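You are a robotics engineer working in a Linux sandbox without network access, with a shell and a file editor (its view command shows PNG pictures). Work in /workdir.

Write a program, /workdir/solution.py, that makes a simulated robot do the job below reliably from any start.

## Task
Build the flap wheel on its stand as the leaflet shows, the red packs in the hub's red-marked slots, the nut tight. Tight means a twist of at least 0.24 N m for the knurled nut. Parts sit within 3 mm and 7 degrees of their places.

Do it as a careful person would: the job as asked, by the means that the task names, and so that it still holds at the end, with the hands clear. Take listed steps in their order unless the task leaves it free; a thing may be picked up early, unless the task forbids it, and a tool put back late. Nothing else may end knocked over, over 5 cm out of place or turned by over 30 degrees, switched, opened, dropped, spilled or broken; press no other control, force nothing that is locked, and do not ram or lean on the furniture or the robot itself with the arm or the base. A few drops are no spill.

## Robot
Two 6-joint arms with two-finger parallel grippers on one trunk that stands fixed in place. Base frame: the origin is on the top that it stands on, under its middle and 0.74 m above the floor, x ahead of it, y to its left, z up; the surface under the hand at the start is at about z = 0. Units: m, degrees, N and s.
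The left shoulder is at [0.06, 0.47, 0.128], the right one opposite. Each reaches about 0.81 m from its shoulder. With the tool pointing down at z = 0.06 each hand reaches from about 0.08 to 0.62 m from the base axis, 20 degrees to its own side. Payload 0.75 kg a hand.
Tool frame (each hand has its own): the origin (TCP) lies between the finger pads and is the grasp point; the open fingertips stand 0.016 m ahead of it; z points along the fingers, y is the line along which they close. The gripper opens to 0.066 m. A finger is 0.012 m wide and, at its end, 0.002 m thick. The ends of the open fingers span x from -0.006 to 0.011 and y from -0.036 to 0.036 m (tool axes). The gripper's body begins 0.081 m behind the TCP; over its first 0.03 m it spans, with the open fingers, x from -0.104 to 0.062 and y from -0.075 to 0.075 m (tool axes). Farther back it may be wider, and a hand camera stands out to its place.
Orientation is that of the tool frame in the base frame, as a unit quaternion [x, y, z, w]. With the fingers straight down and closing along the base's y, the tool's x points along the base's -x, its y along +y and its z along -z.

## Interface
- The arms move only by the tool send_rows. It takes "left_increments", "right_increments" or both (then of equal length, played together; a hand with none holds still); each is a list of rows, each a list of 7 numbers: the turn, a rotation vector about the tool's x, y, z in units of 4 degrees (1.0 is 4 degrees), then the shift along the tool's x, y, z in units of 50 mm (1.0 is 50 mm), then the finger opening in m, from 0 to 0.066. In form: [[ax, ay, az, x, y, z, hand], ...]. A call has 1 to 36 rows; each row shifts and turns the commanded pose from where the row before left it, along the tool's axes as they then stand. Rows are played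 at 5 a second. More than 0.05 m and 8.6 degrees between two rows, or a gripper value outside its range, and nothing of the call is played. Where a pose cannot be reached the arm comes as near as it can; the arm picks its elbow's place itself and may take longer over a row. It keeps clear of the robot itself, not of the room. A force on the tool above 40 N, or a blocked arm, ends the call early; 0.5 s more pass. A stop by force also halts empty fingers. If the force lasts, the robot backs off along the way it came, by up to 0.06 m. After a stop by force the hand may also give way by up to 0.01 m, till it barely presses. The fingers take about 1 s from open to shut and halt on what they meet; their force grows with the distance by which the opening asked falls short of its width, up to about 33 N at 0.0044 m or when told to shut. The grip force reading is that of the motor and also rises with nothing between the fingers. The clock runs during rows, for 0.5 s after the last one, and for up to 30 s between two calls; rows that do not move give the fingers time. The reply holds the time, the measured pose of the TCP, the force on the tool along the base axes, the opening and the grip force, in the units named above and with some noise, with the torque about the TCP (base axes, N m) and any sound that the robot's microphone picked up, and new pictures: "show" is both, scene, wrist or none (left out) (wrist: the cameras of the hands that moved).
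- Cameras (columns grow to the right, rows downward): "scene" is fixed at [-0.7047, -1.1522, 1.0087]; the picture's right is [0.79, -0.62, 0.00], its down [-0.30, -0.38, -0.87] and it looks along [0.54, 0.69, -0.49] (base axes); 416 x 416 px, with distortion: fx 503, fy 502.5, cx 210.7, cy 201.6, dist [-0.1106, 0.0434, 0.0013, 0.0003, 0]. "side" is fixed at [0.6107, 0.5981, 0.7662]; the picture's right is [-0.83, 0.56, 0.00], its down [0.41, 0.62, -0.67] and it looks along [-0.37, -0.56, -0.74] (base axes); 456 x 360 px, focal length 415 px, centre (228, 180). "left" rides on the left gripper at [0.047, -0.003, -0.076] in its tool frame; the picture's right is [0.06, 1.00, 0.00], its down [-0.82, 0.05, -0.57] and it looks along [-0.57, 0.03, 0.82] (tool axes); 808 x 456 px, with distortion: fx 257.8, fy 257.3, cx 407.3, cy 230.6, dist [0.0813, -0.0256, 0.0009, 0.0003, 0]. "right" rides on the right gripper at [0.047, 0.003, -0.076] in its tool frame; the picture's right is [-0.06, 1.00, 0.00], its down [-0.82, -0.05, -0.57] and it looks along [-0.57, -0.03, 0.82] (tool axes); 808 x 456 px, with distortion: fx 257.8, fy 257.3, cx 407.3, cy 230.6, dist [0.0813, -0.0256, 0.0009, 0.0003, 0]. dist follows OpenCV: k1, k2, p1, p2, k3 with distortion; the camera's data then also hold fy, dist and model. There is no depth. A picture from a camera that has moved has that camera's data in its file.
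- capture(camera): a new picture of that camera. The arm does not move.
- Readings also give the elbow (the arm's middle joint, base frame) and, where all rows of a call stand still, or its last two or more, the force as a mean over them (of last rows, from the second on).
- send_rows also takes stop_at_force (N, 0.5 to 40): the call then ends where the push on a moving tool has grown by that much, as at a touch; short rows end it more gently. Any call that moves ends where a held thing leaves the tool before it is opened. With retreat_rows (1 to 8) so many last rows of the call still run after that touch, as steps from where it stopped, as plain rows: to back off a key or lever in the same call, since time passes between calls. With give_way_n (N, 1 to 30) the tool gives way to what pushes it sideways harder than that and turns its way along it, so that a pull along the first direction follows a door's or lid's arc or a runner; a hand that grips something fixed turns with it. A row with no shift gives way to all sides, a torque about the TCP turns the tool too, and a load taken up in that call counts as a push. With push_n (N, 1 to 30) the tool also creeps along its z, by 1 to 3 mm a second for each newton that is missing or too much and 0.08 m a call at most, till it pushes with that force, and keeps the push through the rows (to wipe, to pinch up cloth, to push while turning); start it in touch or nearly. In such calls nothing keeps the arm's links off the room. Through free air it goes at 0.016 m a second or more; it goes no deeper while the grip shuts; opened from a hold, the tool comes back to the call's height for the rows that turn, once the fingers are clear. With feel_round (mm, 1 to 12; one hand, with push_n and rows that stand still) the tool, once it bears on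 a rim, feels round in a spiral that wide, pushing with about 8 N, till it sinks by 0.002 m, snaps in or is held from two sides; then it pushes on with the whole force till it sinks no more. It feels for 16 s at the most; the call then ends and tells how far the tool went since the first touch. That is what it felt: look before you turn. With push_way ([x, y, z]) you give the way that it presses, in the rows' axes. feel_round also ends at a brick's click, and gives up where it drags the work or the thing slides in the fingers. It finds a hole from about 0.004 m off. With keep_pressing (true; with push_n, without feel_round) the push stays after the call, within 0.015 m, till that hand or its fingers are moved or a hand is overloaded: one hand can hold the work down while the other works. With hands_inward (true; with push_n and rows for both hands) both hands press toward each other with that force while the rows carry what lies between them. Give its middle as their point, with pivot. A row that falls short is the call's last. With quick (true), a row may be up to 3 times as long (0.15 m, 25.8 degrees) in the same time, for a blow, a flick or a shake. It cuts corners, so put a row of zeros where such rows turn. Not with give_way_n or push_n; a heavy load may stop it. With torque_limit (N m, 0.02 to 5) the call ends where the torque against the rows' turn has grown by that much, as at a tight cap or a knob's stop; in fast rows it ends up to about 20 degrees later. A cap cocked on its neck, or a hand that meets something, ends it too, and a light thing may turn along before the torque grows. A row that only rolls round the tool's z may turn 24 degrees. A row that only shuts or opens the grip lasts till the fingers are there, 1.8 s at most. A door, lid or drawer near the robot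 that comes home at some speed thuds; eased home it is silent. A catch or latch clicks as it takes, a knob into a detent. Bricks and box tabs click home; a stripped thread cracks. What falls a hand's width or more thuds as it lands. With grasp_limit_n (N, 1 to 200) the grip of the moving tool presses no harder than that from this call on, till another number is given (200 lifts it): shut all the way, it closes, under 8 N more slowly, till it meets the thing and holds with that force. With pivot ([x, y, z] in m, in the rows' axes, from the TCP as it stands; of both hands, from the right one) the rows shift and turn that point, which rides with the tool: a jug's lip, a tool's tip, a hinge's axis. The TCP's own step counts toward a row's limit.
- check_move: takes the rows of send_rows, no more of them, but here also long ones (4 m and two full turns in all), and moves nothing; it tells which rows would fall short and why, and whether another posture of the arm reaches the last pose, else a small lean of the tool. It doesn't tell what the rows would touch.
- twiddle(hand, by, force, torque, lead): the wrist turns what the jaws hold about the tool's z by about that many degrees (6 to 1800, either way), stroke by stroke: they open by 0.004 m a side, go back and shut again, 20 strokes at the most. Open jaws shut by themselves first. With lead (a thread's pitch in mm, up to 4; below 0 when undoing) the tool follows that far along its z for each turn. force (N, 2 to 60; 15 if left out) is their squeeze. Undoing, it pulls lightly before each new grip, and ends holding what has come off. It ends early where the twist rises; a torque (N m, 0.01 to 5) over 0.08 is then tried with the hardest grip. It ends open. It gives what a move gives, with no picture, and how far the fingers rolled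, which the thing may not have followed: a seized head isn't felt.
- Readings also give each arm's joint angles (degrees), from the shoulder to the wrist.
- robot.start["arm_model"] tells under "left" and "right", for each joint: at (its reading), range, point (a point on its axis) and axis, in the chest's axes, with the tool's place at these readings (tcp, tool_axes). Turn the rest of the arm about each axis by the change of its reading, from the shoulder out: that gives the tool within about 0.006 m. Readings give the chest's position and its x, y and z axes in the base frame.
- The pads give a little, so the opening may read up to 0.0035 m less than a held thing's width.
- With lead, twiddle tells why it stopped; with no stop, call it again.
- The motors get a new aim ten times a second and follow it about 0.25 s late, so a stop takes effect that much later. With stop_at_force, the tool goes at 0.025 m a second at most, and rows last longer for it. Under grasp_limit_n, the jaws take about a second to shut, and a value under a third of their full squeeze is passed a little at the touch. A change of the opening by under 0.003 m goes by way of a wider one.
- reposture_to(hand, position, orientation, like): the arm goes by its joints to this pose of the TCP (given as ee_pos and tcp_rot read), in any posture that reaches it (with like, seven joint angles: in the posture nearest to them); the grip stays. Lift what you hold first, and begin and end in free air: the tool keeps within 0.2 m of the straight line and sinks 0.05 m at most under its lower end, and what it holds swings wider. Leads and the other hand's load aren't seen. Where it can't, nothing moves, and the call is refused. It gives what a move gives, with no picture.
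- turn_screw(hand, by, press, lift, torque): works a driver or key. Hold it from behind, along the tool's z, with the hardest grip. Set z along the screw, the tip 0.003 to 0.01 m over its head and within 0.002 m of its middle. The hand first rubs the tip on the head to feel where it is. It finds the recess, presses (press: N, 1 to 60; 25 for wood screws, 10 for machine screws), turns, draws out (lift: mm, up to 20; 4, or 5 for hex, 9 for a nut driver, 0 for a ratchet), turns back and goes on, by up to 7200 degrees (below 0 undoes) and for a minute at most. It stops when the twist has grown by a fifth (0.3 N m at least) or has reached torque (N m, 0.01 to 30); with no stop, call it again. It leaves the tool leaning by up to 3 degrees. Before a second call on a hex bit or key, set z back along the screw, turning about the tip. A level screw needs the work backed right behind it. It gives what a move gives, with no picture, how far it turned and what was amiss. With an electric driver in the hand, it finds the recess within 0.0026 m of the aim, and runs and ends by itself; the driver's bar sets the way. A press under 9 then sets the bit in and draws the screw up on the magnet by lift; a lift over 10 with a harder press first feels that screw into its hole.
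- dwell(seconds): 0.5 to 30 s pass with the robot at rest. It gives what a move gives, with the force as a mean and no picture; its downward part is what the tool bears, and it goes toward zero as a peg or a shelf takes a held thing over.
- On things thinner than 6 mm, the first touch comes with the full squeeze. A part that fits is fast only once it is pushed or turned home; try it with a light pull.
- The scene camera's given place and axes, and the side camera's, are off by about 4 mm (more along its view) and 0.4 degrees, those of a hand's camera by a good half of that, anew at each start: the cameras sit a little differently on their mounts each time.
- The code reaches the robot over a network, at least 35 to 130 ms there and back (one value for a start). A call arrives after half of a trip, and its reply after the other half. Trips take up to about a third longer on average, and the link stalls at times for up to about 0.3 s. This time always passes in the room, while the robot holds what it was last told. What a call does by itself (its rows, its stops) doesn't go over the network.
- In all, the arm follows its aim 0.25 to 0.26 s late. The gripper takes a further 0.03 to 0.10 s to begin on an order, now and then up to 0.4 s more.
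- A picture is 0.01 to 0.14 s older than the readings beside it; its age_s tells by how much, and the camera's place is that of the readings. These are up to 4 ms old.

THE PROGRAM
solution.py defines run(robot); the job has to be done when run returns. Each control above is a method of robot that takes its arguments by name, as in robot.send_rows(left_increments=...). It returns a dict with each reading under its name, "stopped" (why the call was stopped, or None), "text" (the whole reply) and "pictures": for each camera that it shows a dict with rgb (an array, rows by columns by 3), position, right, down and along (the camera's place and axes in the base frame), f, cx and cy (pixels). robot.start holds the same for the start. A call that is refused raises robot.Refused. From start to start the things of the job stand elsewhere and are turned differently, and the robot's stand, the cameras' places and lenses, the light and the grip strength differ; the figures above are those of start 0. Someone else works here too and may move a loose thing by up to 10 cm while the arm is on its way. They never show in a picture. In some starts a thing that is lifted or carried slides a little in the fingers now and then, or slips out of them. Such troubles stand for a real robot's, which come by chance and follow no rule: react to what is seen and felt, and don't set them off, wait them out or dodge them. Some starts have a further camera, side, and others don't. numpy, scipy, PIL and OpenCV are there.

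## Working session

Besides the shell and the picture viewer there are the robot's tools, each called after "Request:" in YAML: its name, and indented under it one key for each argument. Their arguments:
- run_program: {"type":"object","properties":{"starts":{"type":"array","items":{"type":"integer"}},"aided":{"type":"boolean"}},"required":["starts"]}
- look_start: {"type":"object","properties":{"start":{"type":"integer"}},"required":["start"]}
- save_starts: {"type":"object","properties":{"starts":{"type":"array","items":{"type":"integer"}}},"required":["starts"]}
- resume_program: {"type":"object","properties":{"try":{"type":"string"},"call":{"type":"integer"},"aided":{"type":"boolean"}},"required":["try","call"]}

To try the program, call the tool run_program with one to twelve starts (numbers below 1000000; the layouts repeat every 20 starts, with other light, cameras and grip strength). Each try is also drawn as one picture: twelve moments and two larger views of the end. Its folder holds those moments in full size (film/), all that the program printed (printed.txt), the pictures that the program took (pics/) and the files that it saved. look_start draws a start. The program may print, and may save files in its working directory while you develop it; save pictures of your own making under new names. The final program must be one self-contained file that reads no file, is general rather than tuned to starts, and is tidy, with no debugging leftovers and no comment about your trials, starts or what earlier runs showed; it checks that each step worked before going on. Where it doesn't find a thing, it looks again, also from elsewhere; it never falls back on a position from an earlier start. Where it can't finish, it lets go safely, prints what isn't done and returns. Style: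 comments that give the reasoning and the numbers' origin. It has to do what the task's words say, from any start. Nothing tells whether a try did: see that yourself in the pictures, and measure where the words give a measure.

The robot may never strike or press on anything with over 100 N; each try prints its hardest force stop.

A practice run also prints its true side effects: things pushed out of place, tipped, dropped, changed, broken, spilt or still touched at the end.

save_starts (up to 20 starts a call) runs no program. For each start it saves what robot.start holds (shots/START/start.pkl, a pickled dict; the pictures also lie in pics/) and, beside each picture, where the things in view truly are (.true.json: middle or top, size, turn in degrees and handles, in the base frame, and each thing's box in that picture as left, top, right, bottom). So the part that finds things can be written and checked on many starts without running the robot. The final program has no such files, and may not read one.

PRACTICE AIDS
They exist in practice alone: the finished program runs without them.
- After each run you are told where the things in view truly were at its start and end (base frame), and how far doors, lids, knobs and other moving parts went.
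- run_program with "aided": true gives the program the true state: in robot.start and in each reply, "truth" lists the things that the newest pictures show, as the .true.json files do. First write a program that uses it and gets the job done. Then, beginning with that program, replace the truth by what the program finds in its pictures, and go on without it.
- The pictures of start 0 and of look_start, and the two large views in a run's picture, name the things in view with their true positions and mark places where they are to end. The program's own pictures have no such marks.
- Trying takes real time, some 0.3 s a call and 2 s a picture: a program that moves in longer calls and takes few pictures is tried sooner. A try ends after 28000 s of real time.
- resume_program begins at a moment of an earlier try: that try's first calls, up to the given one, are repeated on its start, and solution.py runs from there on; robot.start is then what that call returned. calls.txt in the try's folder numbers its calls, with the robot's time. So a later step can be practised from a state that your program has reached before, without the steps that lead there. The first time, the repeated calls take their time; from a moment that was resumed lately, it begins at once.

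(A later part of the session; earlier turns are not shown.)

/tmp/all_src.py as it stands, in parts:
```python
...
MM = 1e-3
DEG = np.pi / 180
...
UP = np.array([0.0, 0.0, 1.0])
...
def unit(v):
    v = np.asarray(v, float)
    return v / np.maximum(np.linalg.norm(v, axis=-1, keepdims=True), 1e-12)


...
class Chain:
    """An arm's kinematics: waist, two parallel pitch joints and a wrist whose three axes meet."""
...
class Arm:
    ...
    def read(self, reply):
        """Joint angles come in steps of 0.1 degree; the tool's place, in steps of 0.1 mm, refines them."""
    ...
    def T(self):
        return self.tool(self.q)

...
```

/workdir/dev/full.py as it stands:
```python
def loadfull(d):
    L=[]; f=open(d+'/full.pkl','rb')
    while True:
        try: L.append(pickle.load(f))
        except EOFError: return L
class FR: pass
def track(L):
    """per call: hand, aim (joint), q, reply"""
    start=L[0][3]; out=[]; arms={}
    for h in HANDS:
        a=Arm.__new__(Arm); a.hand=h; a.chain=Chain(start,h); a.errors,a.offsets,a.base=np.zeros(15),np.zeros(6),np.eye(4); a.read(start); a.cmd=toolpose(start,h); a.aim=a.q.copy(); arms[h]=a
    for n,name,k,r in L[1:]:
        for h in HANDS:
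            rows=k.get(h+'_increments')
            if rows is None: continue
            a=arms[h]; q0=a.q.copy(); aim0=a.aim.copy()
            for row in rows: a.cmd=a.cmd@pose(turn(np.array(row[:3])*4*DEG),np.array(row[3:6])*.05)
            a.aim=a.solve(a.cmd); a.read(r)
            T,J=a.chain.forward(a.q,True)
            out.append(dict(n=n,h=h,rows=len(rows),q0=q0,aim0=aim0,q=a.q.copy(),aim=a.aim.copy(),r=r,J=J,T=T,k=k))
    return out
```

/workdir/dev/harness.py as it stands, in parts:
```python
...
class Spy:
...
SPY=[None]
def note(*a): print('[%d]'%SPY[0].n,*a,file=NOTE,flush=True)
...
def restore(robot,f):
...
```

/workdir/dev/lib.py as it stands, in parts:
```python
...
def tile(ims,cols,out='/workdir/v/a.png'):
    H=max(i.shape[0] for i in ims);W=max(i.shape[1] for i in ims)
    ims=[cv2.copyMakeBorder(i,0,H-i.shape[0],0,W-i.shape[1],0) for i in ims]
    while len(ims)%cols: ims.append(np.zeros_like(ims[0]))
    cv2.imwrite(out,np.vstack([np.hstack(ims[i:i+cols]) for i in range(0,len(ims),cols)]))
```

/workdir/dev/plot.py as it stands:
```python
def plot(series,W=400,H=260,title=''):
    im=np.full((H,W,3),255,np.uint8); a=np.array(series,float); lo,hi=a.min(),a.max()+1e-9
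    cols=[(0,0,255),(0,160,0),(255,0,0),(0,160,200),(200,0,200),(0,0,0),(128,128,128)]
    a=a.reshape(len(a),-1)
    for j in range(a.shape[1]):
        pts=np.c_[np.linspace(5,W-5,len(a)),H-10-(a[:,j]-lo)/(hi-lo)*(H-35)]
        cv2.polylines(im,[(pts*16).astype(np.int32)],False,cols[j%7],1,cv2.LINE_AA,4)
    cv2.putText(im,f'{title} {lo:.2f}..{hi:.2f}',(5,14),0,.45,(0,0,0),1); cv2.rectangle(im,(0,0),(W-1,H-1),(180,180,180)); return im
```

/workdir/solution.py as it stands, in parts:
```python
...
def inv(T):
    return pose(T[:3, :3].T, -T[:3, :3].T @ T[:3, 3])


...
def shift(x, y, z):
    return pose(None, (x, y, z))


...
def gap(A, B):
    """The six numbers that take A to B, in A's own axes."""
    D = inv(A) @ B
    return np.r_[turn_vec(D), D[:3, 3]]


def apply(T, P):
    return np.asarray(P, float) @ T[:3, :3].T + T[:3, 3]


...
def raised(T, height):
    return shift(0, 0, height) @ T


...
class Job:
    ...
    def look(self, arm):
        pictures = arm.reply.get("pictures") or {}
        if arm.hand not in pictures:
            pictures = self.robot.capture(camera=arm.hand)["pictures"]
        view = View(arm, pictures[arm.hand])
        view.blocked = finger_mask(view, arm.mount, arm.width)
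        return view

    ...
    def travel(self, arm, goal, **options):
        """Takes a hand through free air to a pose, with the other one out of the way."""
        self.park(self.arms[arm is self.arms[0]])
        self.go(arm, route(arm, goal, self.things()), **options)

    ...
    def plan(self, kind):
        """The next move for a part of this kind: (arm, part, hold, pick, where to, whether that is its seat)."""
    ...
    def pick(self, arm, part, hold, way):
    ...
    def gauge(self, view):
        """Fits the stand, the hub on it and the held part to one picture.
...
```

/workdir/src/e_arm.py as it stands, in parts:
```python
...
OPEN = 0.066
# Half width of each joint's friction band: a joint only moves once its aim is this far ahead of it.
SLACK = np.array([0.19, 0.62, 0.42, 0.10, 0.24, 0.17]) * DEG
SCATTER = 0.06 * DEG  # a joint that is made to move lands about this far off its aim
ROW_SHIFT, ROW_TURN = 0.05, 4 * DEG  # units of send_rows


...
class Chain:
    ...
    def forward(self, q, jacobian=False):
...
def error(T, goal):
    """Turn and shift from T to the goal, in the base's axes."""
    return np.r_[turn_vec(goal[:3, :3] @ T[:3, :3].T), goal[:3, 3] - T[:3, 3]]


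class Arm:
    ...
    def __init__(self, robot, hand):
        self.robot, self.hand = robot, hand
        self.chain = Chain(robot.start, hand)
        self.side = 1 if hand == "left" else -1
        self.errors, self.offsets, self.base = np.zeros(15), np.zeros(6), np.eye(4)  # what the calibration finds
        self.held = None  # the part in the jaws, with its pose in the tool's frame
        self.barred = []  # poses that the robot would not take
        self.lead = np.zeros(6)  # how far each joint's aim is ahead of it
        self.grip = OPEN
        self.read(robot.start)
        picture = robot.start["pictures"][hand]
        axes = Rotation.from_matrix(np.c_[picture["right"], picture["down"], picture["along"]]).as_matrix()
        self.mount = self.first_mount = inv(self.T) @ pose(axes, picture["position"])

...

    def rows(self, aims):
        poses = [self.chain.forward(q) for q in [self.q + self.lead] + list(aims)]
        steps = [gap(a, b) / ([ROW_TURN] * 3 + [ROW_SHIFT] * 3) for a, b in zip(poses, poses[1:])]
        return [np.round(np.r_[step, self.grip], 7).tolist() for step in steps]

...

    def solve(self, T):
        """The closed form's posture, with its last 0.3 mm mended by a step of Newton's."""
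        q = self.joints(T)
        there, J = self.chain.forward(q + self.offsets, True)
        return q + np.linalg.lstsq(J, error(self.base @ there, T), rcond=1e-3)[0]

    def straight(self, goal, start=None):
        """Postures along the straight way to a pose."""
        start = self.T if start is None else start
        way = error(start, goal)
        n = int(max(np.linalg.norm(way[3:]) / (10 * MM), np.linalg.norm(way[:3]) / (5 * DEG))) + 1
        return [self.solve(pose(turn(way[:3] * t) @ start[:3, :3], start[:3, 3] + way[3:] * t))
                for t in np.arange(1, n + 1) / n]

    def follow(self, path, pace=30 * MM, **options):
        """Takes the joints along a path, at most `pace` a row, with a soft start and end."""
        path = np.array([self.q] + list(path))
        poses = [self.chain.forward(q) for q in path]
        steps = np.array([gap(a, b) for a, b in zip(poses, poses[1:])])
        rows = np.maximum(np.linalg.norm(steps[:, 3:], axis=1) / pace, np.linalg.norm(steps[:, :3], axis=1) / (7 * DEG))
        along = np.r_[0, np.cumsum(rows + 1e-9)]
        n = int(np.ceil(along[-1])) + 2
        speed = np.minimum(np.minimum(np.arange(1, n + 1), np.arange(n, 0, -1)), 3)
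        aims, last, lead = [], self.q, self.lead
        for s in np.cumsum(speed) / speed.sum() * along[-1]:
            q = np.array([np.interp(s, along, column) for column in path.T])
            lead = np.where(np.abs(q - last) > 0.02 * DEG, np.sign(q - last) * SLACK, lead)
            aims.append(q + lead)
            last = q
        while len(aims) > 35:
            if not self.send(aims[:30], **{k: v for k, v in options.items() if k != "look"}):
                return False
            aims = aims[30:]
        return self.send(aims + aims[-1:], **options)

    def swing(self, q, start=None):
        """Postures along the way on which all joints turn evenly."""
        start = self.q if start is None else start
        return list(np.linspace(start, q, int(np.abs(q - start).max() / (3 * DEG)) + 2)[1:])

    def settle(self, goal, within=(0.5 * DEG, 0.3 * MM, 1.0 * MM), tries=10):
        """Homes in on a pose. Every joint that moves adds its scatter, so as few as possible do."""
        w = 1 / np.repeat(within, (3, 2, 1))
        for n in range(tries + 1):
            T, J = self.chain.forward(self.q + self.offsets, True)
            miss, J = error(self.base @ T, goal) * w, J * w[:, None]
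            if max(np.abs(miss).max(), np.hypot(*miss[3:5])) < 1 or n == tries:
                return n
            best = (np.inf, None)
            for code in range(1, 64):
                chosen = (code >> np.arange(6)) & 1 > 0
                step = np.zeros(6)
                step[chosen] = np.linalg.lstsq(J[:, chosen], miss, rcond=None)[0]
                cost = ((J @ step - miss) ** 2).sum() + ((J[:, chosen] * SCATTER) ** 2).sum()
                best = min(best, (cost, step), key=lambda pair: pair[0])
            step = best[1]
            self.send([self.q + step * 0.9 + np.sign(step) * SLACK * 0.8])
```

View /workdir/v/a.png

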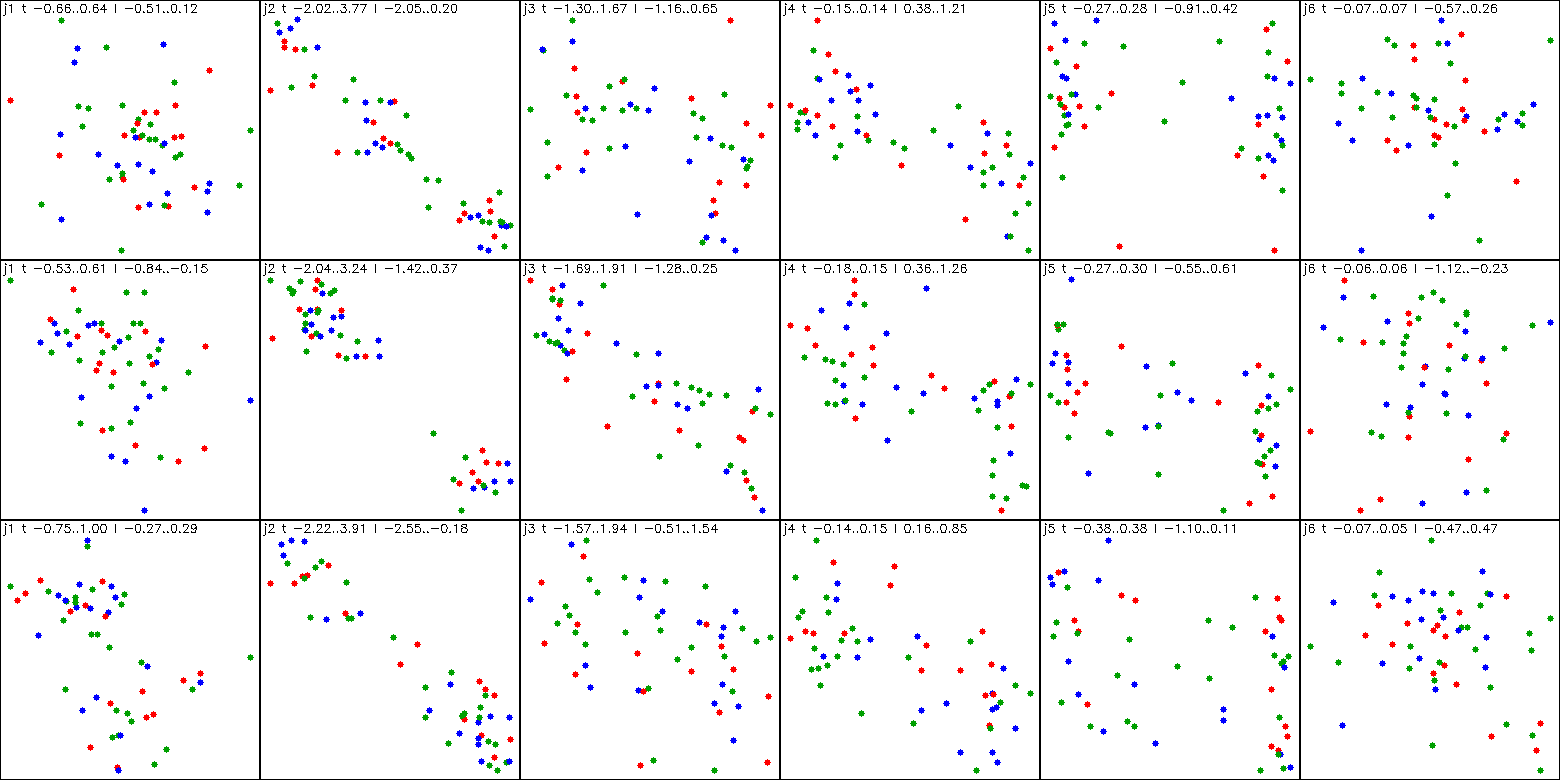

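```bash
cd /workdir && cat > dev/an9.py <<'E'
exec(open('/workdir/dev/lib.py').read()); exec(open('/workdir/dev/full.py').read()); exec(open('/workdir/dev/plot.py').read())
np.set_printoptions(formatter={'float':lambda x:'%5.2f'%x})
L=loadfull('/workdir/runs/011_start3'); O=track(L)
U6=np.array([DEG]*3+[MM]*3)
for h,lo,hi in (('left',3,57),('left',58,112),('right',114,168),('right',169,223)):
    ch=Chain(L[0][3],h); S=[o for o in O if lo<=o['n']<=hi and o['h']==h]
    A=[];b=[];E=[];TA=[]
    for o in S:
        f=np.array(o['r'][h+'_force']); m=np.array(o['r'][h+'_ft_torque']); J=o['J']; r=o['T'][:3,:3]@ch.wrist
        Jw=J[3:]+np.cross(J[:3].T,r).T
        out=unit((o['T'][:3,3]-ch.shoulder)*(1,1,0)); R=np.array([out,np.cross(UP,out),UP]); B=np.kron(np.eye(2),R)
        tau=np.r_[Jw[:,:3].T@f, J[:3,3:].T@m]; e=B@J@(o['aim']-o['q'])/U6
        E.append(e); TA.append(np.r_[R@m,R@f]); o['tau']=tau; o['JB']=B@J/U6[:,None]*DEG
    E=np.array(E);TA=np.array(TA); X=np.c_[TA,np.ones(len(TA))]
    C=np.linalg.lstsq(X,E,rcond=None)[0]; res=E-X@C
    print(h,'std err',E.std(0),'res',res.std(0)); print(C.T)
    if lo==3:
        for o,r in zip(S,res): print(o['n'],o['rows'],'dcmd',o['JB']@(o['aim']-o['aim0'])/DEG,'res',r)
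E
python3 dev/an9.py
```

```text
left std err [ 0.17  0.56  0.18  1.24  0.96  5.12] res [ 0.11  0.17  0.17  0.50  0.86  0.96]
[[-0.97 -0.05 -1.63 -0.00 -0.01  0.01 -0.76]
 [ 0.05 -1.01 -0.21 -0.08 -0.06  0.26 -0.97]
 [ 0.42  0.01  0.32 -0.00 -0.06  0.01  0.06]
 [-0.53  2.62  2.11 -0.08 -0.01 -0.05  0.61]
 [-2.63 -0.17 10.97  0.03 -0.53 -0.09 -0.94]
 [ 0.15  2.84 -5.25  0.71  0.08 -1.96  7.21]]
3 18 dcmd [ 0.52  0.34  0.23 236.12 -398.63 -253.34] res [-0.08  0.25  0.17 -0.22  0.75  0.33]
4 1 dcmd [-0.86 -1.18 -0.87 -0.80 -2.87 10.57] res [-0.09 -0.06 -0.24 -1.36 -0.31 -1.39]
5 3 dcmd [ 0.71 -0.14  0.34  0.40  4.76  0.73] res [-0.08 -0.41  0.13 -0.57  0.97  2.00]
6 6 dcmd [-0.16 -1.33  0.52  1.68 -0.49  6.39] res [ 0.11 -0.08 -0.08 -0.48  1.13  0.89]
7 1 dcmd [ 0.00  0.58 -0.39 -1.97 -3.58 -0.29] res [ 0.10  0.06 -0.09 -0.58 -0.69  0.17]
8 3 dcmd [-0.15  1.54  0.63 -3.60  5.39 -8.99] res [ 0.05  0.00  0.04  0.16  0.77 -0.58]
9 3 dcmd [ 0.00  0.00  0.00  0.00  0.00  0.00] res [ 0.10 -0.13  0.01  0.12  0.24  0.36]
10 6 dcmd [-0.08 -0.13 -0.01  7.30 -0.36 -7.33] res [ 0.01  0.01  0.04  0.47  0.01  0.84]
11 1 dcmd [ 0.22 -0.05 -0.76 -0.52 -5.18  5.69] res [-0.10  0.01 -0.33 -0.24 -1.81  1.07]
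12 3 dcmd [-0.21  1.03  0.60 -2.98 -2.27 -5.31] res [ 0.10  0.08 -0.01 -0.66  0.12  0.62]
13 6 dcmd [-0.31 -4.32  0.30  5.58  9.30 20.63] res [-0.04 -0.17  0.14 -0.53  1.23  1.81]
14 1 dcmd [ 0.79  2.83 -0.62 -5.73 -8.27 -9.48] res [ 0.19 -0.05  0.25 -0.45  0.63 -0.22]
15 3 dcmd [ 0.00  0.00  0.00  0.00  0.00  0.00] res [ 0.11  0.14  0.30 -0.68  0.76 -1.35]
16 3 dcmd [-0.54  0.29 -0.04  0.16 -1.92 -2.74] res [ 0.01  0.28  0.11  0.08 -1.24 -2.20]
17 6 dcmd [ 0.00 -0.12 -0.01 -0.52 -0.01 -1.60] res [-0.10 -0.30  0.11 -0.46 -0.35  1.33]
18 1 dcmd [-0.44 -0.84  1.15 10.79  5.66 -5.31] res [-0.19  0.09  0.29  0.03  0.21 -0.07]
19 3 dcmd [ 0.87 -2.61 -0.94 -2.11 -0.21 24.21] res [ 0.11 -0.21 -0.08 -0.01 -0.62  2.13]
20 6 dcmd [ 0.02  3.15  0.79 -12.48 -0.13 -16.20] res [ 0.03  0.19  0.12 -0.25  0.10 -0.38]
21 3 dcmd [ 0.00  0.00  0.00  0.00  0.00  0.00] res [-0.05  0.22  0.15 -0.17  0.19 -1.24]
22 1 dcmd [ 0.29  2.33 -0.23 -8.11 -1.51  0.51] res [-0.12  0.23 -0.00 -0.89 -0.68 -0.94]
23 3 dcmd [-1.03 -1.11  0.68 12.44  3.73 -5.51] res [-0.23 -0.00  0.05 -0.64  0.33 -1.10]
24 6 dcmd [ 0.70  0.21 -0.46 -6.26 -2.34  5.35] res [ 0.01 -0.06 -0.21 -0.65 -0.98  0.48]
25 1 dcmd [ 0.69 -1.56 -1.18  6.37 -1.64 -2.26] res [-0.12 -0.03 -0.15  0.60 -1.50 -0.82]
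26 3 dcmd [-0.33  0.59  0.25 -3.57  4.51  1.90] res [ 0.15  0.12 -0.05 -0.06 -0.54  0.10]
27 3 dcmd [ 0.00  0.00  0.00  0.00  0.00  0.00] res [-0.07 -0.16  0.09  0.25 -0.39  1.16]
28 6 dcmd [-0.63 -0.75 -0.07  4.42 -2.18  3.29] res [-0.02 -0.09 -0.00 -0.17 -0.02  0.99]
29 1 dcmd [-0.04  0.97 -0.70 -5.09 -6.43 -2.54] res [ 0.05  0.08 -0.20  0.47 -1.20  0.10]
30 3 dcmd [-0.00 -1.50  1.03  4.80  5.85  3.87] res [ 0.01 -0.11  0.12  0.46  0.86 -0.15]
31 6 dcmd [-0.07  1.14 -0.94 -0.74 -0.24 -2.66] res [-0.04  0.08 -0.39  0.03  1.63  0.85]
32 1 dcmd [ 0.06  0.15  0.34  0.38  2.00 -8.99] res [ 0.08  0.35 -0.09  0.07 -0.02 -0.84]
33 3 dcmd [ 0.00  0.00  0.00  0.00  0.00  0.00] res [ 0.12  0.19 -0.11  0.08 -0.30  0.66]
34 3 dcmd [ 0.47 -0.00 -0.25  0.01 -1.06  0.03] res [ 0.22 -0.05 -0.16  0.48 -1.38 -0.51]
35 6 dcmd [-0.60 -0.19  0.19 -0.15  4.18  1.78] res [-0.18 -0.12 -0.27  0.09  0.78  1.12]
36 1 dcmd [ 0.01 -0.14  0.88 -0.09  0.01  1.28] res [-0.13 -0.02  0.36  0.16  1.15 -1.01]
37 3 dcmd [ 0.25  0.80 -0.28 -8.50 -5.20  2.30] res [ 0.04  0.42  0.00  0.16 -0.84 -1.88]
38 6 dcmd [ 0.75  0.12 -0.20  7.85 -1.68 -5.32] res [ 0.15  0.24 -0.04  0.59 -1.04 -1.18]
39 3 dcmd [ 0.00  0.00  0.00  0.00  0.00  0.00] res [ 0.10  0.03 -0.00  0.57 -0.20  0.53]
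40 1 dcmd [-1.21 -1.57  0.68  5.47  3.27 -0.05] res [ 0.06 -0.31  0.11 -0.17  0.87  0.58]
41 3 dcmd [ 1.00 -0.59 -0.85 -0.69 -5.49  5.82] res [ 0.06  0.14  0.08 -0.38  0.30 -1.29]
42 6 dcmd [-0.13  1.52 -0.00 -6.98  4.38 -1.23] res [ 0.01 -0.05  0.05  0.12 -0.38  0.73]
43 1 dcmd [-0.46 -0.78  0.30 -1.65  2.27  2.55] res [-0.29 -0.32  0.03  0.83 -0.06 -0.14]
44 3 dcmd [ 0.38  1.92  0.93 -4.25  1.15 -5.29] res [ 0.10 -0.09  0.16  0.26 -0.75 -0.12]
45 3 dcmd [ 0.00  0.00  0.00  0.00  0.00  0.00] res [ 0.11 -0.12  0.23  0.59  0.11 -0.40]
46 6 dcmd [ 0.00 -0.00 -0.39  0.01 -3.47  0.04] res [-0.10 -0.17 -0.21  0.27 -1.36  1.27]
47 1 dcmd [-0.01 -1.82 -0.29  7.86  3.23  5.09] res [ 0.14 -0.10 -0.02  0.18  0.01  0.29]
48 3 dcmd [-0.25  1.92 -0.43 -5.84 -4.52 -9.87] res [-0.03  0.30 -0.26 -0.24 -1.46 -1.00]
49 6 dcmd [-0.52 -1.54 -0.25  8.27 -1.79  3.90] res [-0.02 -0.01 -0.09  1.21 -0.42 -0.27]
50 1 dcmd [ 1.17  1.43  0.12 -4.55  4.02 -4.09] res [-0.02 -0.13  0.01  0.33  0.24 -0.24]
51 3 dcmd [ 0.00  0.00  0.00  0.00  0.00  0.00] res [-0.02 -0.05  0.04  0.48  0.53 -0.80]
52 3 dcmd [-0.02 -1.73  0.23 -0.18  6.79  9.34] res [-0.02 -0.22  0.02  0.57  0.94  0.54]
53 6 dcmd [ 0.23  1.06  1.17  0.59  0.58 -9.87] res [ 0.08  0.16  0.34  0.84  0.77 -1.35]
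54 1 dcmd [-1.03 -0.37 -1.15 -0.85 -9.79 13.25] res [ 0.02  0.17 -0.23 -0.42 -0.94  0.07]
55 3 dcmd [-0.01 -0.80  0.11  0.28  5.50 -1.44] res [-0.12 -0.18 -0.18 -0.78  1.97  0.40]
56 6 dcmd [-0.00 -0.93  0.01 -0.68  0.09  8.49] res [-0.08 -0.02 -0.06  0.20  0.65 -0.07]
57 3 dcmd [ 0.00  0.00  0.00  0.00  0.00  0.00] res [-0.10 -0.03  0.02  0.34  1.21  0.12]
left std err [ 0.21  0.63  0.18  1.45  0.97  4.33] res [ 0.15  0.21  0.17  0.40  0.82  1.07]
[[-1.07 -0.03 -0.14 -0.00  0.03 -0.01 -0.83]
 [-0.34 -1.40  0.08 -0.07 -0.03  0.26 -0.67]
 [ 0.02  0.14 -0.62  0.00 -0.09 -0.01 -0.08]
 [ 0.45  3.80  0.92 -0.11 -0.17 -0.33  1.57]
 [-2.86 -0.18  1.73  0.02 -0.65 -0.06  0.07]
 [ 2.75  3.71 11.03  0.52  0.20 -1.58  3.90]]
right std err [ 0.16  0.80  0.24  1.07  1.27  6.23] res [ 0.12  0.21  0.22  0.56  1.05  1.44]
[[-1.15  0.01 -0.03  0.00 -0.03 -0.00  0.47]
 [-0.08 -1.30  0.89 -0.08  0.03  0.28 -0.86]
 [ 0.16 -0.02 -1.28  0.00 -0.11 -0.00 -0.00]
 [-0.18  2.85 -2.75 -0.04 -0.23 -0.16 -0.68]
 [-0.91  0.33  9.37 -0.01 -0.95  0.03  1.77]
 [-1.20  4.73 -8.59  0.67 -0.27 -1.96  5.93]]
right std err [ 0.21  0.62  0.26  1.58  1.24  4.41] res [ 0.15  0.18  0.24  0.35  1.05  0.96]
[[-1.62 -0.14 -0.02  0.00  0.01 -0.00  0.45]
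 [ 0.14 -1.04  1.04 -0.07  0.01  0.23 -0.62]
 [ 0.68 -0.09 -0.67  0.00 -0.08  0.00 -0.05]
 [-1.31  3.87 -2.24 -0.15  0.04 -0.27 -0.40]
 [-1.40  0.06  9.00 -0.02 -0.87 -0.04  1.94]
 [-0.60  2.86  7.51  0.53 -0.13 -1.48  2.62]]
```

```bash
cd /workdir && cat > dev/an10.py <<'E'
exec(open('/workdir/dev/lib.py').read()); exec(open('/workdir/dev/full.py').read()); exec(open('/workdir/dev/plot.py').read())
np.set_printoptions(formatter={'float':lambda x:'%5.2f'%x})
L=loadfull('/workdir/runs/011_start3'); O=track(L)
ims=[]
for h,lo,hi in (('left',4,57),('left',59,112),('right',115,168),('right',170,223)):
    S=[o for o in O if lo<=o['n']<=hi and o['h']==h]
    dq=np.array([o['q']-o['q0'] for o in S])/DEG; pre=np.array([o['aim']-o['q0'] for o in S])/DEG; rows=np.array([o['rows'] for o in S])
    for j in range(6):
        x,y=pre[:,j],dq[:,j]
        fit=least_squares(lambda p:np.sign(x-p[0])*np.maximum(np.abs(x-p[0])-p[1],0)-y,[np.median(x),.2],loss='soft_l1',f_scale=.1)
        im=np.full((240,260,3),255,np.uint8); x=x-fit.x[0]; sc=45
        cv2.line(im,(0,120),(260,120),(200,200,200));cv2.line(im,(10,240),(250,0),(200,200,200))
        for a,b,n in zip(x,y,rows): cv2.circle(im,(int(130+sc*a),int(120-sc*b)),2,{1:(0,0,255),3:(0,160,0)}.get(n,(255,0,0)),-1)
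        cv2.putText(im,'j%d off %.2f band %.2f res %.2f'%(j+1,*fit.x,fit.fun.std()),(3,12),0,.4,(0,0,0),1); cv2.rectangle(im,(0,0),(259,239),(0,0,0)); ims.append(im)
tile(ims,6)
E
python3 dev/an10.py
```

```text
(no output)
```

View /workdir/v/a.png

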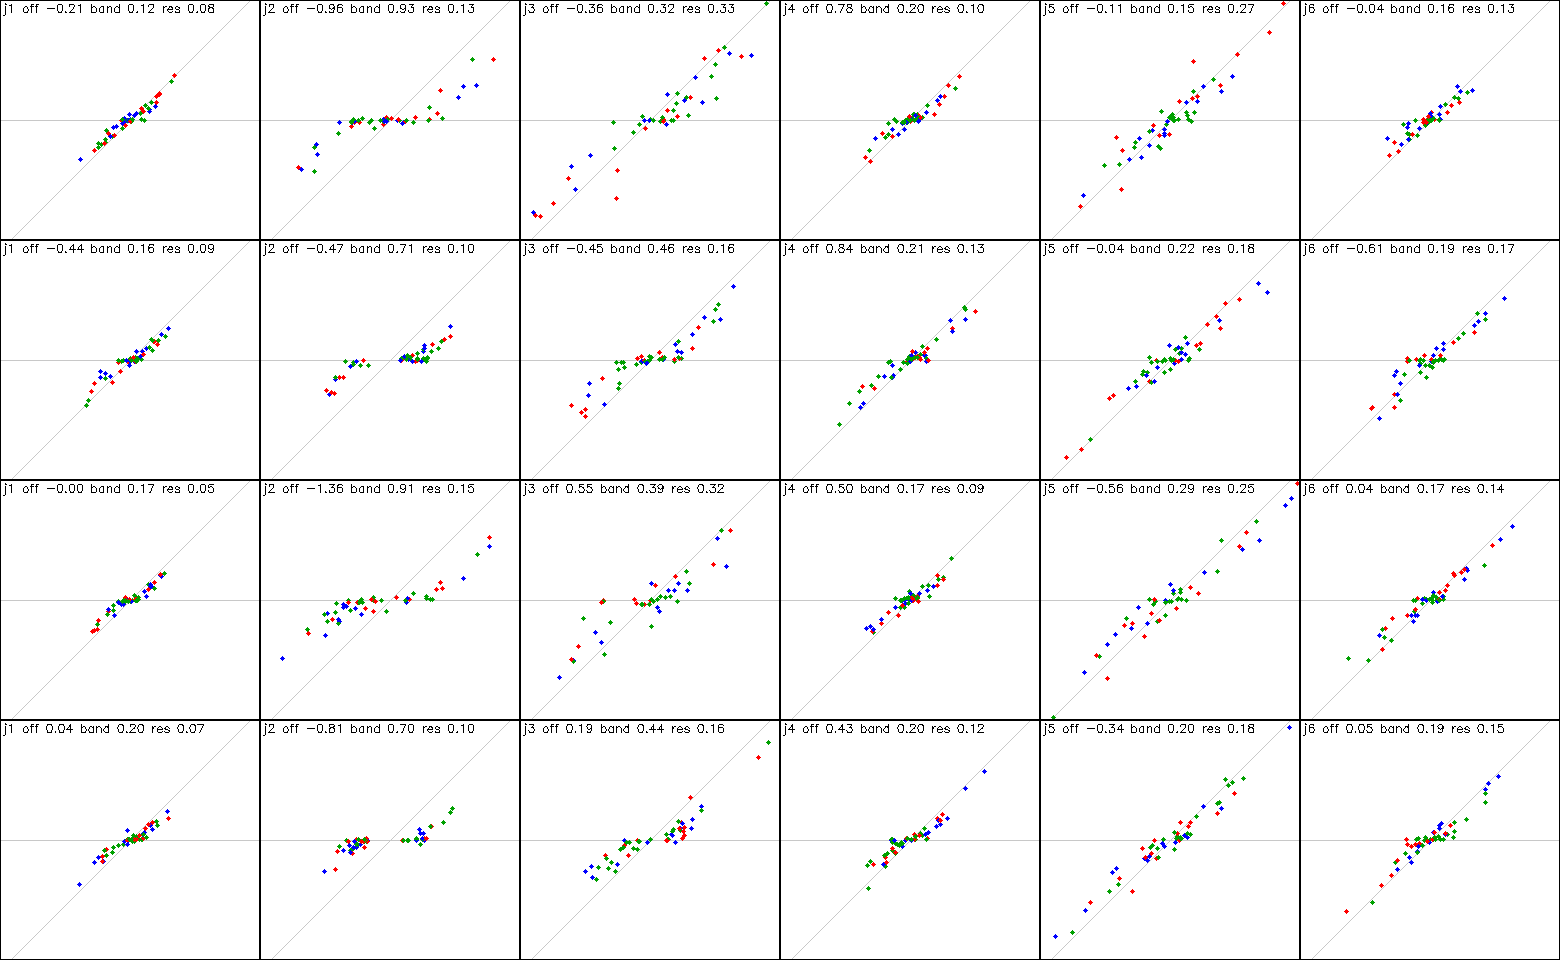

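```bash
cd /workdir && python3 - <<'E'
s=open('src/e_arm.py').read()
s=s.replace('''# Half width of each joint's friction band: a joint only moves once its aim is this far ahead of it.
SLACK = np.array([0.19, 0.62, 0.42, 0.10, 0.24, 0.17]) * DEG
SCATTER = 0.06 * DEG  # a joint that is made to move lands about this far off its aim
''','''# Half width of each joint's friction band: a joint only moves once its aim is this far ahead of it.
# The shoulder's grows with the arm's weight on it, and is given for each metre of reach.
SLACK = np.array([0.17, 1.72, 0.43, 0.18, 0.21, 0.18]) * DEG
SCATTER = np.repeat([0.15 * DEG, 0.5 * MM], 3)  # each move is aimed about this far off, anew every time
''')
s=s.replace('''        self.lead = np.zeros(6)  # how far each joint's aim is ahead of it
        self.grip = OPEN
        self.read(robot.start)
''','''        self.grip = OPEN
        self.read(robot.start)
        self.aim = self.q  # the posture that the motors were last told to take
''')
a=s.index('    def rows(self, aims):'); b=s.index('    def solve(self, T):')
s=s[:a]+'''    def slack(self, q):
        reach = np.hypot(*(apply(self.chain.forward(q), self.chain.wrist) - self.chain.shoulder)[:2])
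        return SLACK * (1, reach, 1, 1, 1, 1)

    def rows(self, aims):
        poses = [self.chain.forward(q) for q in [self.aim] + list(aims)]
        steps = [gap(a, b) / ([ROW_TURN] * 3 + [ROW_SHIFT] * 3) for a, b in zip(poses, poses[1:])]
        return [np.round(np.r_[step, self.grip], 7).tolist() for step in steps]

    def send(self, aims, expect=None, look=False, **options):
        """Plays joint aims, one a row. True if all were played."""
        reply = self.robot.send_rows(**{self.hand + "_increments": self.rows(aims)}, **options,
                                     **({"show": "wrist"} if look else {}))
        self.read(reply)
        if reply["stopped"] or "out of reach" in reply["text"]:
            self.aim = self.q
            return False
        # The aim cannot be read back, and a load shifts it. Where a move in free air misses the posture
        # expected, half of the miss is put down to that and half to chance.
        self.aim = aims[-1] if expect is None else aims[-1] + (self.q - expect) / 2
        return True

    def jaws(self, opening, **options):
        """Moves the fingers alone."""
        self.grip = float(np.clip(opening, 0, OPEN))
        return self.send([self.aim], **options)

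'''+s[b:]
a=s.index('    def follow(self'); b=s.index('    def swing(')
s=s[:a]+'''    def follow(self, path, pace=30 * MM, touch=False, **options):
        """Takes the joints along a path, at most `pace` a row, with a soft start and end.

        With `touch`, the path may end against something, and the arm then keeps pressing on it.
        """
        path = np.array([self.q] + list(path))
        poses = [self.chain.forward(q) for q in path]
        steps = np.array([gap(a, b) for a, b in zip(poses, poses[1:])])
        rows = np.maximum(np.linalg.norm(steps[:, 3:], axis=1) / pace, np.linalg.norm(steps[:, :3], axis=1) / (7 * DEG))
        along = np.r_[0, np.cumsum(rows + 1e-9)]
        n = int(np.ceil(along[-1])) + 2
        speed = np.minimum(np.minimum(np.arange(1, n + 1), np.arange(n, 0, -1)), 3)
        stops = np.array([np.interp(np.r_[0, np.cumsum(speed)] / speed.sum() * along[-1], along, column)
                          for column in path.T]).T
        # A joint with next to no way to go is aimed at the middle of its band, where chance leaves it alone.
        ways = np.sign(np.diff(stops, axis=0)) * (np.ptp(path, axis=0) > 0.05 * DEG)
        aims = [q + way * self.slack(q) for q, way in zip(stops, np.vstack([ways[:1], ways]))]
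        while len(aims) > 35:
            if not self.send(aims[:30], **{k: v for k, v in options.items() if k != "look"}):
                return False
            aims = aims[30:]
        return self.send(aims + aims[-1:], None if touch else path[-1], **options)

'''+s[b:]
a=s.index('    def settle(self')
s=s[:a]+'''    def settle(self, goal, within, tries=6):
        """Homes in on a pose to within (angle, sideways, height). Each joint that moves adds its scatter."""
        w = 1 / np.repeat(within, (3, 2, 1))
        for n in range(tries + 1):
            T, J = self.chain.forward(self.q + self.offsets, True)
            scatter = np.linalg.norm(np.linalg.inv(J) * SCATTER, axis=1)
            miss, J = error(self.base @ T, goal) * w, J * w[:, None]
            if max(np.abs(miss).max(), np.hypot(*miss[3:5])) < 1 or n == tries:
                return n
            best = (np.inf, None)
            for code in range(1, 64):
                chosen = (code >> np.arange(6)) & 1 > 0
                step = np.zeros(6)
                step[chosen] = np.linalg.lstsq(J[:, chosen], miss, rcond=None)[0]
                cost = ((J @ step - miss) ** 2).sum() + ((J * scatter)[:, chosen] ** 2).sum()
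                best = min(best, (cost, step), key=lambda pair: pair[0])
            step = best[1]
            self.send([self.q + step + np.sign(step) * self.slack(self.q) * 0.8], self.q + step)


'''
open('src/e_arm.py','w').write(s)
E
cat > dev/run2.py <<'E'
def run(robot):
    SPY[0]=robot=Spy(robot); t=time.time()
    J=restore(robot,'/workdir/runs/010_start3/state_hub_0071.pkl')
    for a in J.arms: a.aim=a.q+a.lead; a.reply=robot.start
    arm,part,hold,way,seat,final=J.plan('red'); J.pick(arm,part,hold,way)
    hub=J.built[1]; entry=36*MM; hubs=[]
    def aim():
        fit=J.gauge(J.look(arm)); there=fit.hub@inv(hub.T)@seat; return there
    J.travel(arm,raised(seat@inv(arm.held.T),entry+10*MM),look=True); there=aim()
    def where(): 
        P=inv(there)@arm.T@arm.held.T@shift(-25*MM,0,0); return (P[:3,3]+(25*MM,0,-entry))/MM
    for off in [(0,0),(1.5,0),(-1.5,0),(0,1.5),(0,-1.5),(2.5,0),(-2.5,0),(0,2.5),(0,-2.5),(0,0),(1,0),(-1,0),(0,1),(0,-1),(2,0),(-2,0),(0,2),(0,-2)]:
        tool=there@shift(off[0]*MM,off[1]*MM,0)@inv(arm.held.T)
        arm.follow(arm.straight(raised(tool,entry+4*MM)),pace=4*MM)
        n=arm.settle(raised(tool,entry+4*MM),(0.7*DEG,0.6*MM,2*MM)); w0=where()
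        arm.follow(arm.straight(raised(tool,entry-4*MM)),pace=3*MM,touch=True,look=True); w1=where()
        there=aim(); w2=where()
        note('TRY',off,n,w0,w1,w2); print(off,n,w0,w1,w2)
        arm.follow(arm.straight(raised(arm.T,12*MM)),pace=4*MM)
E
cat src/*.py dev/harness.py dev/run2.py > solution.py
```

```text
(no output)
```

Request:
resume_program:
  try: "runs/010_start3"
  call: 71

```text
start 3: the program ran to its end; ended at 318 s after 109 calls; force stops 0; side effects: fw pack6 is still touched; picture: runs/012_start3/film.png
truly, at the start (base frame, m): steel flange middle [0.328, 0.201, 0.004], turned -86.0 degrees; slotted hub middle [0.241, 0.114, 0.018], turned -117.0 degrees; red flap pack middle [0.09, 0.054, 0.018], turned 17.0 degrees; green flap pack middle [0.099, -0.209, 0.018], turned -174.0 degrees; red flap pack middle [0.156, -0.029, 0.018], turned -49.0 degrees; green flap pack middle [0.347, -0.301, 0.018], turned 91.0 degrees; red flap pack middle [0.375, -0.024, 0.018], turned 27.0 degrees; green flap pack middle [0.313, -0.149, 0.018], turned -80.0 degrees; red flap pack middle [0.309, 0.396, 0.018], turned 100.0 degrees; green flap pack middle [0.322, -0.423, 0.018], turned 145.0 degrees; blue cover plate middle [0.441, 0.243, 0.004], turned 128.0 degrees; black spacer middle [0.401, 0.051, 0.004], turned 89.0 degrees; knurled nut middle [0.073, -0.154, 0.009], turned 128.0 degrees; wire brush middle [0.61, 0.47, 0.02], turned -82.0 degrees; parts bin middle [0.58, -0.57, 0.063], turned -90.0 degrees; leaflet middle [0.579, -0.11, 0.133], turned -82.0 degrees
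truly, at the end (base frame, m): steel flange middle [0.295, -0.009, 0.034], turned -146.0 degrees; slotted hub middle [0.295, -0.01, 0.056], turned 91.0 degrees; red flap pack middle [0.09, 0.054, 0.018], turned 17.0 degrees; green flap pack middle [0.099, -0.209, 0.018], turned -174.0 degrees; red flap pack middle [0.156, -0.029, 0.018], turned -49.0 degrees; green flap pack middle [0.347, -0.301, 0.018], turned 91.0 degrees; red flap pack middle [0.375, -0.024, 0.018], turned 27.0 degrees; green flap pack middle [0.313, -0.149, 0.018], turned -80.0 degrees; red flap pack middle [0.25, -0.011, 0.103], turned -179.0 degrees; green flap pack middle [0.322, -0.423, 0.018], turned 145.0 degrees; blue cover plate middle [0.441, 0.243, 0.004], turned 128.0 degrees; black spacer middle [0.401, 0.051, 0.004], turned 89.0 degrees; knurled nut middle [0.073, -0.154, 0.009], turned 128.0 degrees; leaflet middle [0.579, -0.11, 0.133], turned -82.0 degrees; parts bin middle [0.58, -0.57, 0.063], turned -90.0 degrees
(0, 0) 6 [-0.31 0.86 3.23] [-1.83 -0.31 -2.58] [-0.98 -0.26 -2.92]
(1.5, 0) 2 [1.15 -0.33 4.51] [2.16 0.94 -0.50] [2.06 0.20 0.54]
(-1.5, 0) 6 [-0.99 0.59 4.20] [-1.73 0.03 -5.32] [-0.42 0.01 -5.10]
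(0, 1.5) 2 [0.01 1.73 3.13] [0.11 0.22 -4.42] [-0.05 -0.06 -4.38]
(0, -1.5) 1 [-0.17 -1.66 3.70] [0.66 -1.06 -3.86] [0.25 -0.65 -3.73]
(2.5, 0) 0 [2.82 -0.08 3.81] [3.84 0.63 -2.52] [2.66 -0.06 1.34]
(-2.5, 0) 0 [-2.38 -0.22 3.67] [-1.09 0.01 -5.24] [-1.15 -0.19 -4.93]
(0, 2.5) 1 [-0.29 2.55 2.37] [-1.29 3.30 1.62] [-0.97 3.63 2.03]
(0, -2.5) 5 [0.23 -1.84 4.13] [1.91 -1.99 -0.62] [0.49 -2.44 3.68]
(0, 0) 2 [0.20 0.18 4.63] [-0.46 0.32 -4.27] [-0.75 0.04 -4.68]
(1, 0) 0 [0.47 0.38 3.90] [-0.01 0.31 -5.74] [-2.59 0.20 -4.63]
(-1, 0) 6 [-0.93 -0.61 2.77] [-2.43 -0.46 -1.31] [-0.81 -0.43 -2.55]
(0, 1) 6 [-0.87 1.83 3.48] [0.24 2.54 1.31] [-0.12 2.68 2.21]
(0, -1) 4 [0.03 -0.84 4.24] [-1.40 -0.55 -3.56] [-3.32 -0.12 -1.72]
(2, 0) 1 [1.43 -0.17 3.73] [2.95 0.81 -0.95] [4.59 -0.02 -1.95]
(-2, 0) 3 [-2.43 0.48 3.94] [-1.02 -0.30 -4.92] [-3.00 -0.18 -0.75]
(0, 2) 0 [-0.58 2.24 2.98] [-0.95 2.31 2.30] [-1.75 2.10 2.75]
(0, -2) 1 [0.19 -1.69 3.50] [-0.07 -0.27 0.00] [1.93 -0.12 0.89]
```

```bash
cd /workdir/runs/012_start3 && cut -c1-200 notes.txt | grep -v settle | head -70; cat ../../dev/mont.py
```

```text
[71] PICK left red [31.53 39.48] pitch 8
[72] measure red q0.55 [-0.00 0.02 0.68 -0.23 -0.67 0.59]
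[77] jaws 0.0 -> 12.2 28.5
[80] gauge q [0.86 0.81 0.51] [200, 228, 106] local [-0.11 -0.03 0.08 0.13 0.49 0.14] held [-0.90 1.05 -0.52 -0.09 0.14 1.55] hub [-0.09 -0.38 -0.22]
[80]    part at [-0.66 -0.48 75.05] tilt [1.51 0.58] yaw 0.2 w 12.1
[88] gauge q [0.84 0.82 0.56] [196, 230, 103] local [-0.14 -0.03 0.08 0.12 0.42 0.06] held [-0.11 -1.38 0.11 -0.03 -0.14 -0.43] hub [-0.65 -0.35 -0.23]
[88]    part at [-0.98 -0.26 71.08] tilt [-1.22 -0.02] yaw 0.3 w 12.1
[88] TRY (0, 0) 6 [-0.31 0.86 3.23] [-1.83 -0.31 -2.58] [-0.98 -0.26 -2.92]
[93] gauge q [0.85 0.83 0.56] [191, 226, 107] local [-0.04 0.01 0.02 -0.05 0.27 0.14] held [0.24 1.35 -0.50 -0.43 -0.17 -0.33] hub [-1.65 0.03 0.09]
[93]    part at [2.06 0.20 74.54] tilt [1.59 -0.20] yaw 1.6 w 12.1
[93] TRY (1.5, 0) 2 [1.15 -0.33 4.51] [2.16 0.94 -0.50] [2.06 0.20 0.54]
[102] gauge q [0.82 0.81 0.64] [194, 230, 105] local [-0.13 -0.09 0.02 0.40 0.52 0.14] held [0.61 -1.60 0.09 0.14 0.03 -1.15] hub [-1.81 0.07 0.08]
[102]    part at [-0.42 0.01 68.90] tilt [-1.76 0.72] yaw 0.3 w 12.1
[102] TRY (-1.5, 0) 6 [-0.99 0.59 4.20] [-1.73 0.03 -5.32] [-0.42 0.01 -5.10]
[107] gauge q [0.84 0.82 0.66] [199, 229, 105] local [-0.09 -0.07 0.02 0.09 0.23 0.21] held [0.06 0.09 0.05 -0.01 0.00 -0.06] hub [-1.82 0.05 0.26]
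[107]    part at [-0.05 -0.06 69.62] tilt [0.08 0.02] yaw 0.1 w 12.1
[107] TRY (0, 1.5) 2 [0.01 1.73 3.13] [0.11 0.22 -4.42] [-0.05 -0.06 -4.38]
[111] gauge q [0.85 0.82 0.64] [197, 230, 105] local [-0.09 -0.06 0.01 0.11 0.26 0.26] held [0.01 0.11 0.25 0.04 -0.02 -0.10] hub [-2.07 -0.14 -0.09]
[111]    part at [0.25 -0.65 70.27] tilt [0.06 0.07] yaw -0.2 w 12.1
[111] TRY (0, -1.5) 1 [-0.17 -1.66 3.70] [0.66 -1.06 -3.86] [0.25 -0.65 -3.73]
[114] gauge q [0.84 0.84 0.67] [177, 197, 109] local [-0.06 0.07 0.04 0.33 0.34 0.07] held [-0.14 4.87 -0.29 -0.69 0.10 -0.72] hub [-0.94 0.22 0.12]
[114]    part at [2.66 -0.06 75.34] tilt [5.09 -0.38] yaw -1.0 w 12.1
[114] TRY (2.5, 0) 0 [2.82 -0.08 3.81] [3.84 0.63 -2.52] [2.66 -0.06 1.34]
[117] gauge q [0.75 0.84 0.64] [170, 216, 102] local [-0.10 -0.11 -0.00 0.17 0.26 -0.01] held [0.11 0.50 0.12 -0.02 -0.04 0.13] hub [-0.98 0.34 0.44]
[117]    part at [-1.15 -0.19 69.07] tilt [0.19 0.12] yaw 0.0 w 12.1
[117] TRY (-2.5, 0) 0 [-2.38 -0.22 3.67] [-1.09 0.01 -5.24] [-1.15 -0.19 -4.93]
[121] gauge q [0.79 0.84 0.67] [165, 229, 107] local [-0.11 -0.09 0.05 0.33 0.58 -0.07] held [-0.14 -0.14 0.09 -0.07 -0.03 -0.45] hub [-0.98 0.40 0.43]
[121]    part at [-0.97 3.63 76.03] tilt [0.12 -0.39] yaw -0.2 w 12.1
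[121] TRY (0, 2.5) 1 [-0.29 2.55 2.37] [-1.29 3.30 1.62] [-0.97 3.63 2.03]
[129] gauge q [0.80 0.83 0.59] [182, 196, 146] local [-0.05 -0.09 0.05 0.41 0.24 0.04] held [0.28 4.97 -0.01 -0.79 -0.04 -1.34] hub [-1.00 0.35 0.43]
[129]    part at [0.49 -2.44 77.68] tilt [5.33 0.10] yaw -0.4 w 12.1
[129] TRY (0, -2.5) 5 [0.23 -1.84 4.13] [1.91 -1.99 -0.62] [0.49 -2.44 3.68]
[134] gauge q [0.72 0.82 0.58] [150, 186, 130] local [-0.11 -0.17 0.07 0.35 0.43 0.24] held [-0.16 0.33 -1.87 0.06 0.69 0.42] hub [-0.81 0.38 0.36]
[134]    part at [-0.75 0.04 69.32] tilt [0.42 0.00] yaw 1.5 w 12.1
[134] TRY (0, 0) 2 [0.20 0.18 4.63] [-0.46 0.32 -4.27] [-0.75 0.04 -4.68]
[137] gauge q [0.71 0.81 0.47] [149, 175, 124] local [0.15 -0.30 -0.01 0.28 -0.11 0.31] held [-0.59 3.28 -0.64 0.62 0.31 0.81] hub [0.09 0.01 -0.06]
[137]    part at [-2.59 0.20 69.37] tilt [3.29 -0.88] yaw -0.2 w 12.1
[137] TRY (1, 0) 0 [0.47 0.38 3.90] [-0.01 0.31 -5.74] [-2.59 0.20 -4.63]
[146] gauge q [0.71 0.77 0.59] [141, 179, 134] local [0.10 -0.40 -0.01 0.10 -0.00 0.21] held [0.63 -2.42 0.69 -0.61 -0.28 0.02] hub [0.15 -0.16 -0.10]
[146]    part at [-0.81 -0.43 71.45] tilt [-2.43 0.66] yaw -0.6 w 11.6
[146] TRY (-1, 0) 6 [-0.93 -0.61 2.77] [-2.43 -0.46 -1.31] [-0.81 -0.43 -2.55]
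[155] gauge q [0.73 0.83 0.53] [147, 188, 139] local [-0.08 -0.19 0.04 0.10 0.36 0.11] held [-0.01 0.82 0.30 -0.38 -0.11 -0.37] hub [-0.12 0.21 -0.39]
[155]    part at [-0.12 2.68 76.21] tilt [1.01 -0.30] yaw -0.1 w 11.6
[155] TRY (0, 1) 6 [-0.87 1.83 3.48] [0.24 2.54 1.31] [-0.12 2.68 2.21]
[162] gauge q [0.71 0.77 0.53] [145, 180, 127] local [-0.07 -0.40 0.01 0.03 0.15 -0.06] held [-0.17 2.91 1.41 0.71 -0.48 0.07] hub [-0.11 0.15 -0.16]
[162]    part at [-3.32 -0.12 72.28] tilt [2.70 -0.38] yaw -1.3 w 11.6
[162] TRY (0, -1) 4 [0.03 -0.84 4.24] [-1.40 -0.55 -3.56] [-3.32 -0.12 -1.72]
[166] gauge q [0.70 0.79 0.54] [133, 143, 128] local [0.08 -0.22 -0.01 0.27 0.21 0.24] held [0.31 0.47 -0.44 -1.54 -0.08 1.12] hub [0.91 0.10 -0.19]
[166]    part at [4.59 -0.02 72.05] tilt [0.67 0.18] yaw -0.8 w 11.6
[166] TRY (2, 0) 1 [1.43 -0.17 3.73] [2.95 0.81 -0.95] [4.59 -0.02 -1.95]
[172] gauge q [0.71 0.78 0.52] [134, 159, 118] local [-0.05 -0.19 0.01 0.30 0.41 0.08] held [-0.00 5.22 0.15 -0.12 0.03 -0.96] hub [1.05 0.30 0.38]
[172]    part at [-3.00 -0.18 73.25] tilt [4.93 0.13] yaw -0.3 w 11.6
[172] TRY (-2, 0) 3 [-2.43 0.48 3.94] [-1.02 -0.30 -4.92] [-3.00 -0.18 -0.75]
[175] gauge q [0.72 0.77 0.58] [123, 152, 125] local [-0.19 -0.17 0.02 0.61 0.29 0.42] held [-0.04 2.53 -0.05 -0.04 0.01 0.70] hub [1.08 0.38 0.29]
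[175]    part at [-1.75 2.10 76.75] tilt [2.69 -0.58] yaw 0.2 w 11.6
[175] TRY (0, 2) 0 [-0.58 2.24 2.98] [-0.95 2.31 2.30] [-1.75 2.10 2.75]
[179] gauge q [0.71 0.78 0.67] [116, 150, 128] local [-0.17 -0.22 0.03 0.51 0.30 0.30] held [0.17 -2.38 0.08 -1.42 -0.04 -1.75] hub [0.69 0.29 0.25]
[179]    part at [1.93 -0.12 74.89] tilt [-2.27 -0.15] yaw 0.4 w 11.6
[179] TRY (0, -2) 1 [0.19 -1.69 3.50] [-0.07 -0.27 0.00] [1.93 -0.12 0.89]
import sys,cv2,numpy as np
# usage: mont.py out cols scale x0,y0,x1,y1 files...
out,cols,sc,box=sys.argv[1],int(sys.argv[2]),float(sys.argv[3]),sys.argv[4]
ims=[]
for f in sys.argv[5:]:
    b=box
    if '@' in f: f,b=f.split('@')
    im=cv2.imread(f)
    if b!='-':
        x0,y0,x1,y1=map(int,b.split(',')); im=im[y0:y1,x0:x1]
    im=cv2.resize(im,None,fx=sc,fy=sc,interpolation=cv2.INTER_CUBIC if sc>1 else cv2.INTER_AREA)
    cv2.putText(im,f.split('/')[-1][:-4],(3,14),0,.5,(0,255,255),1)
    ims.append(im)
H=max(i.shape[0] for i in ims);W=max(i.shape[1] for i in ims)
ims=[cv2.copyMakeBorder(i,0,H-i.shape[0],0,W-i.shape[1],0) for i in ims]
while len(ims)%cols: ims.append(np.zeros_like(ims[0]))
cv2.imwrite(out,np.vstack([np.hstack(ims[i:i+cols]) for i in range(0,len(ims),cols)]))
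```

```bash
cd /workdir/runs/012_start3 && python3 ../../dev/mont.py /workdir/v/a.png 3 0.9 240,60,800,560 ov/0080_gauge.jpg ov/0093_gauge.jpg ov/0102_gauge.jpg ov/0129_gauge.jpg ov/0162_gauge.jpg ov/0175_gauge.jpg
```

```text
(no output)
```

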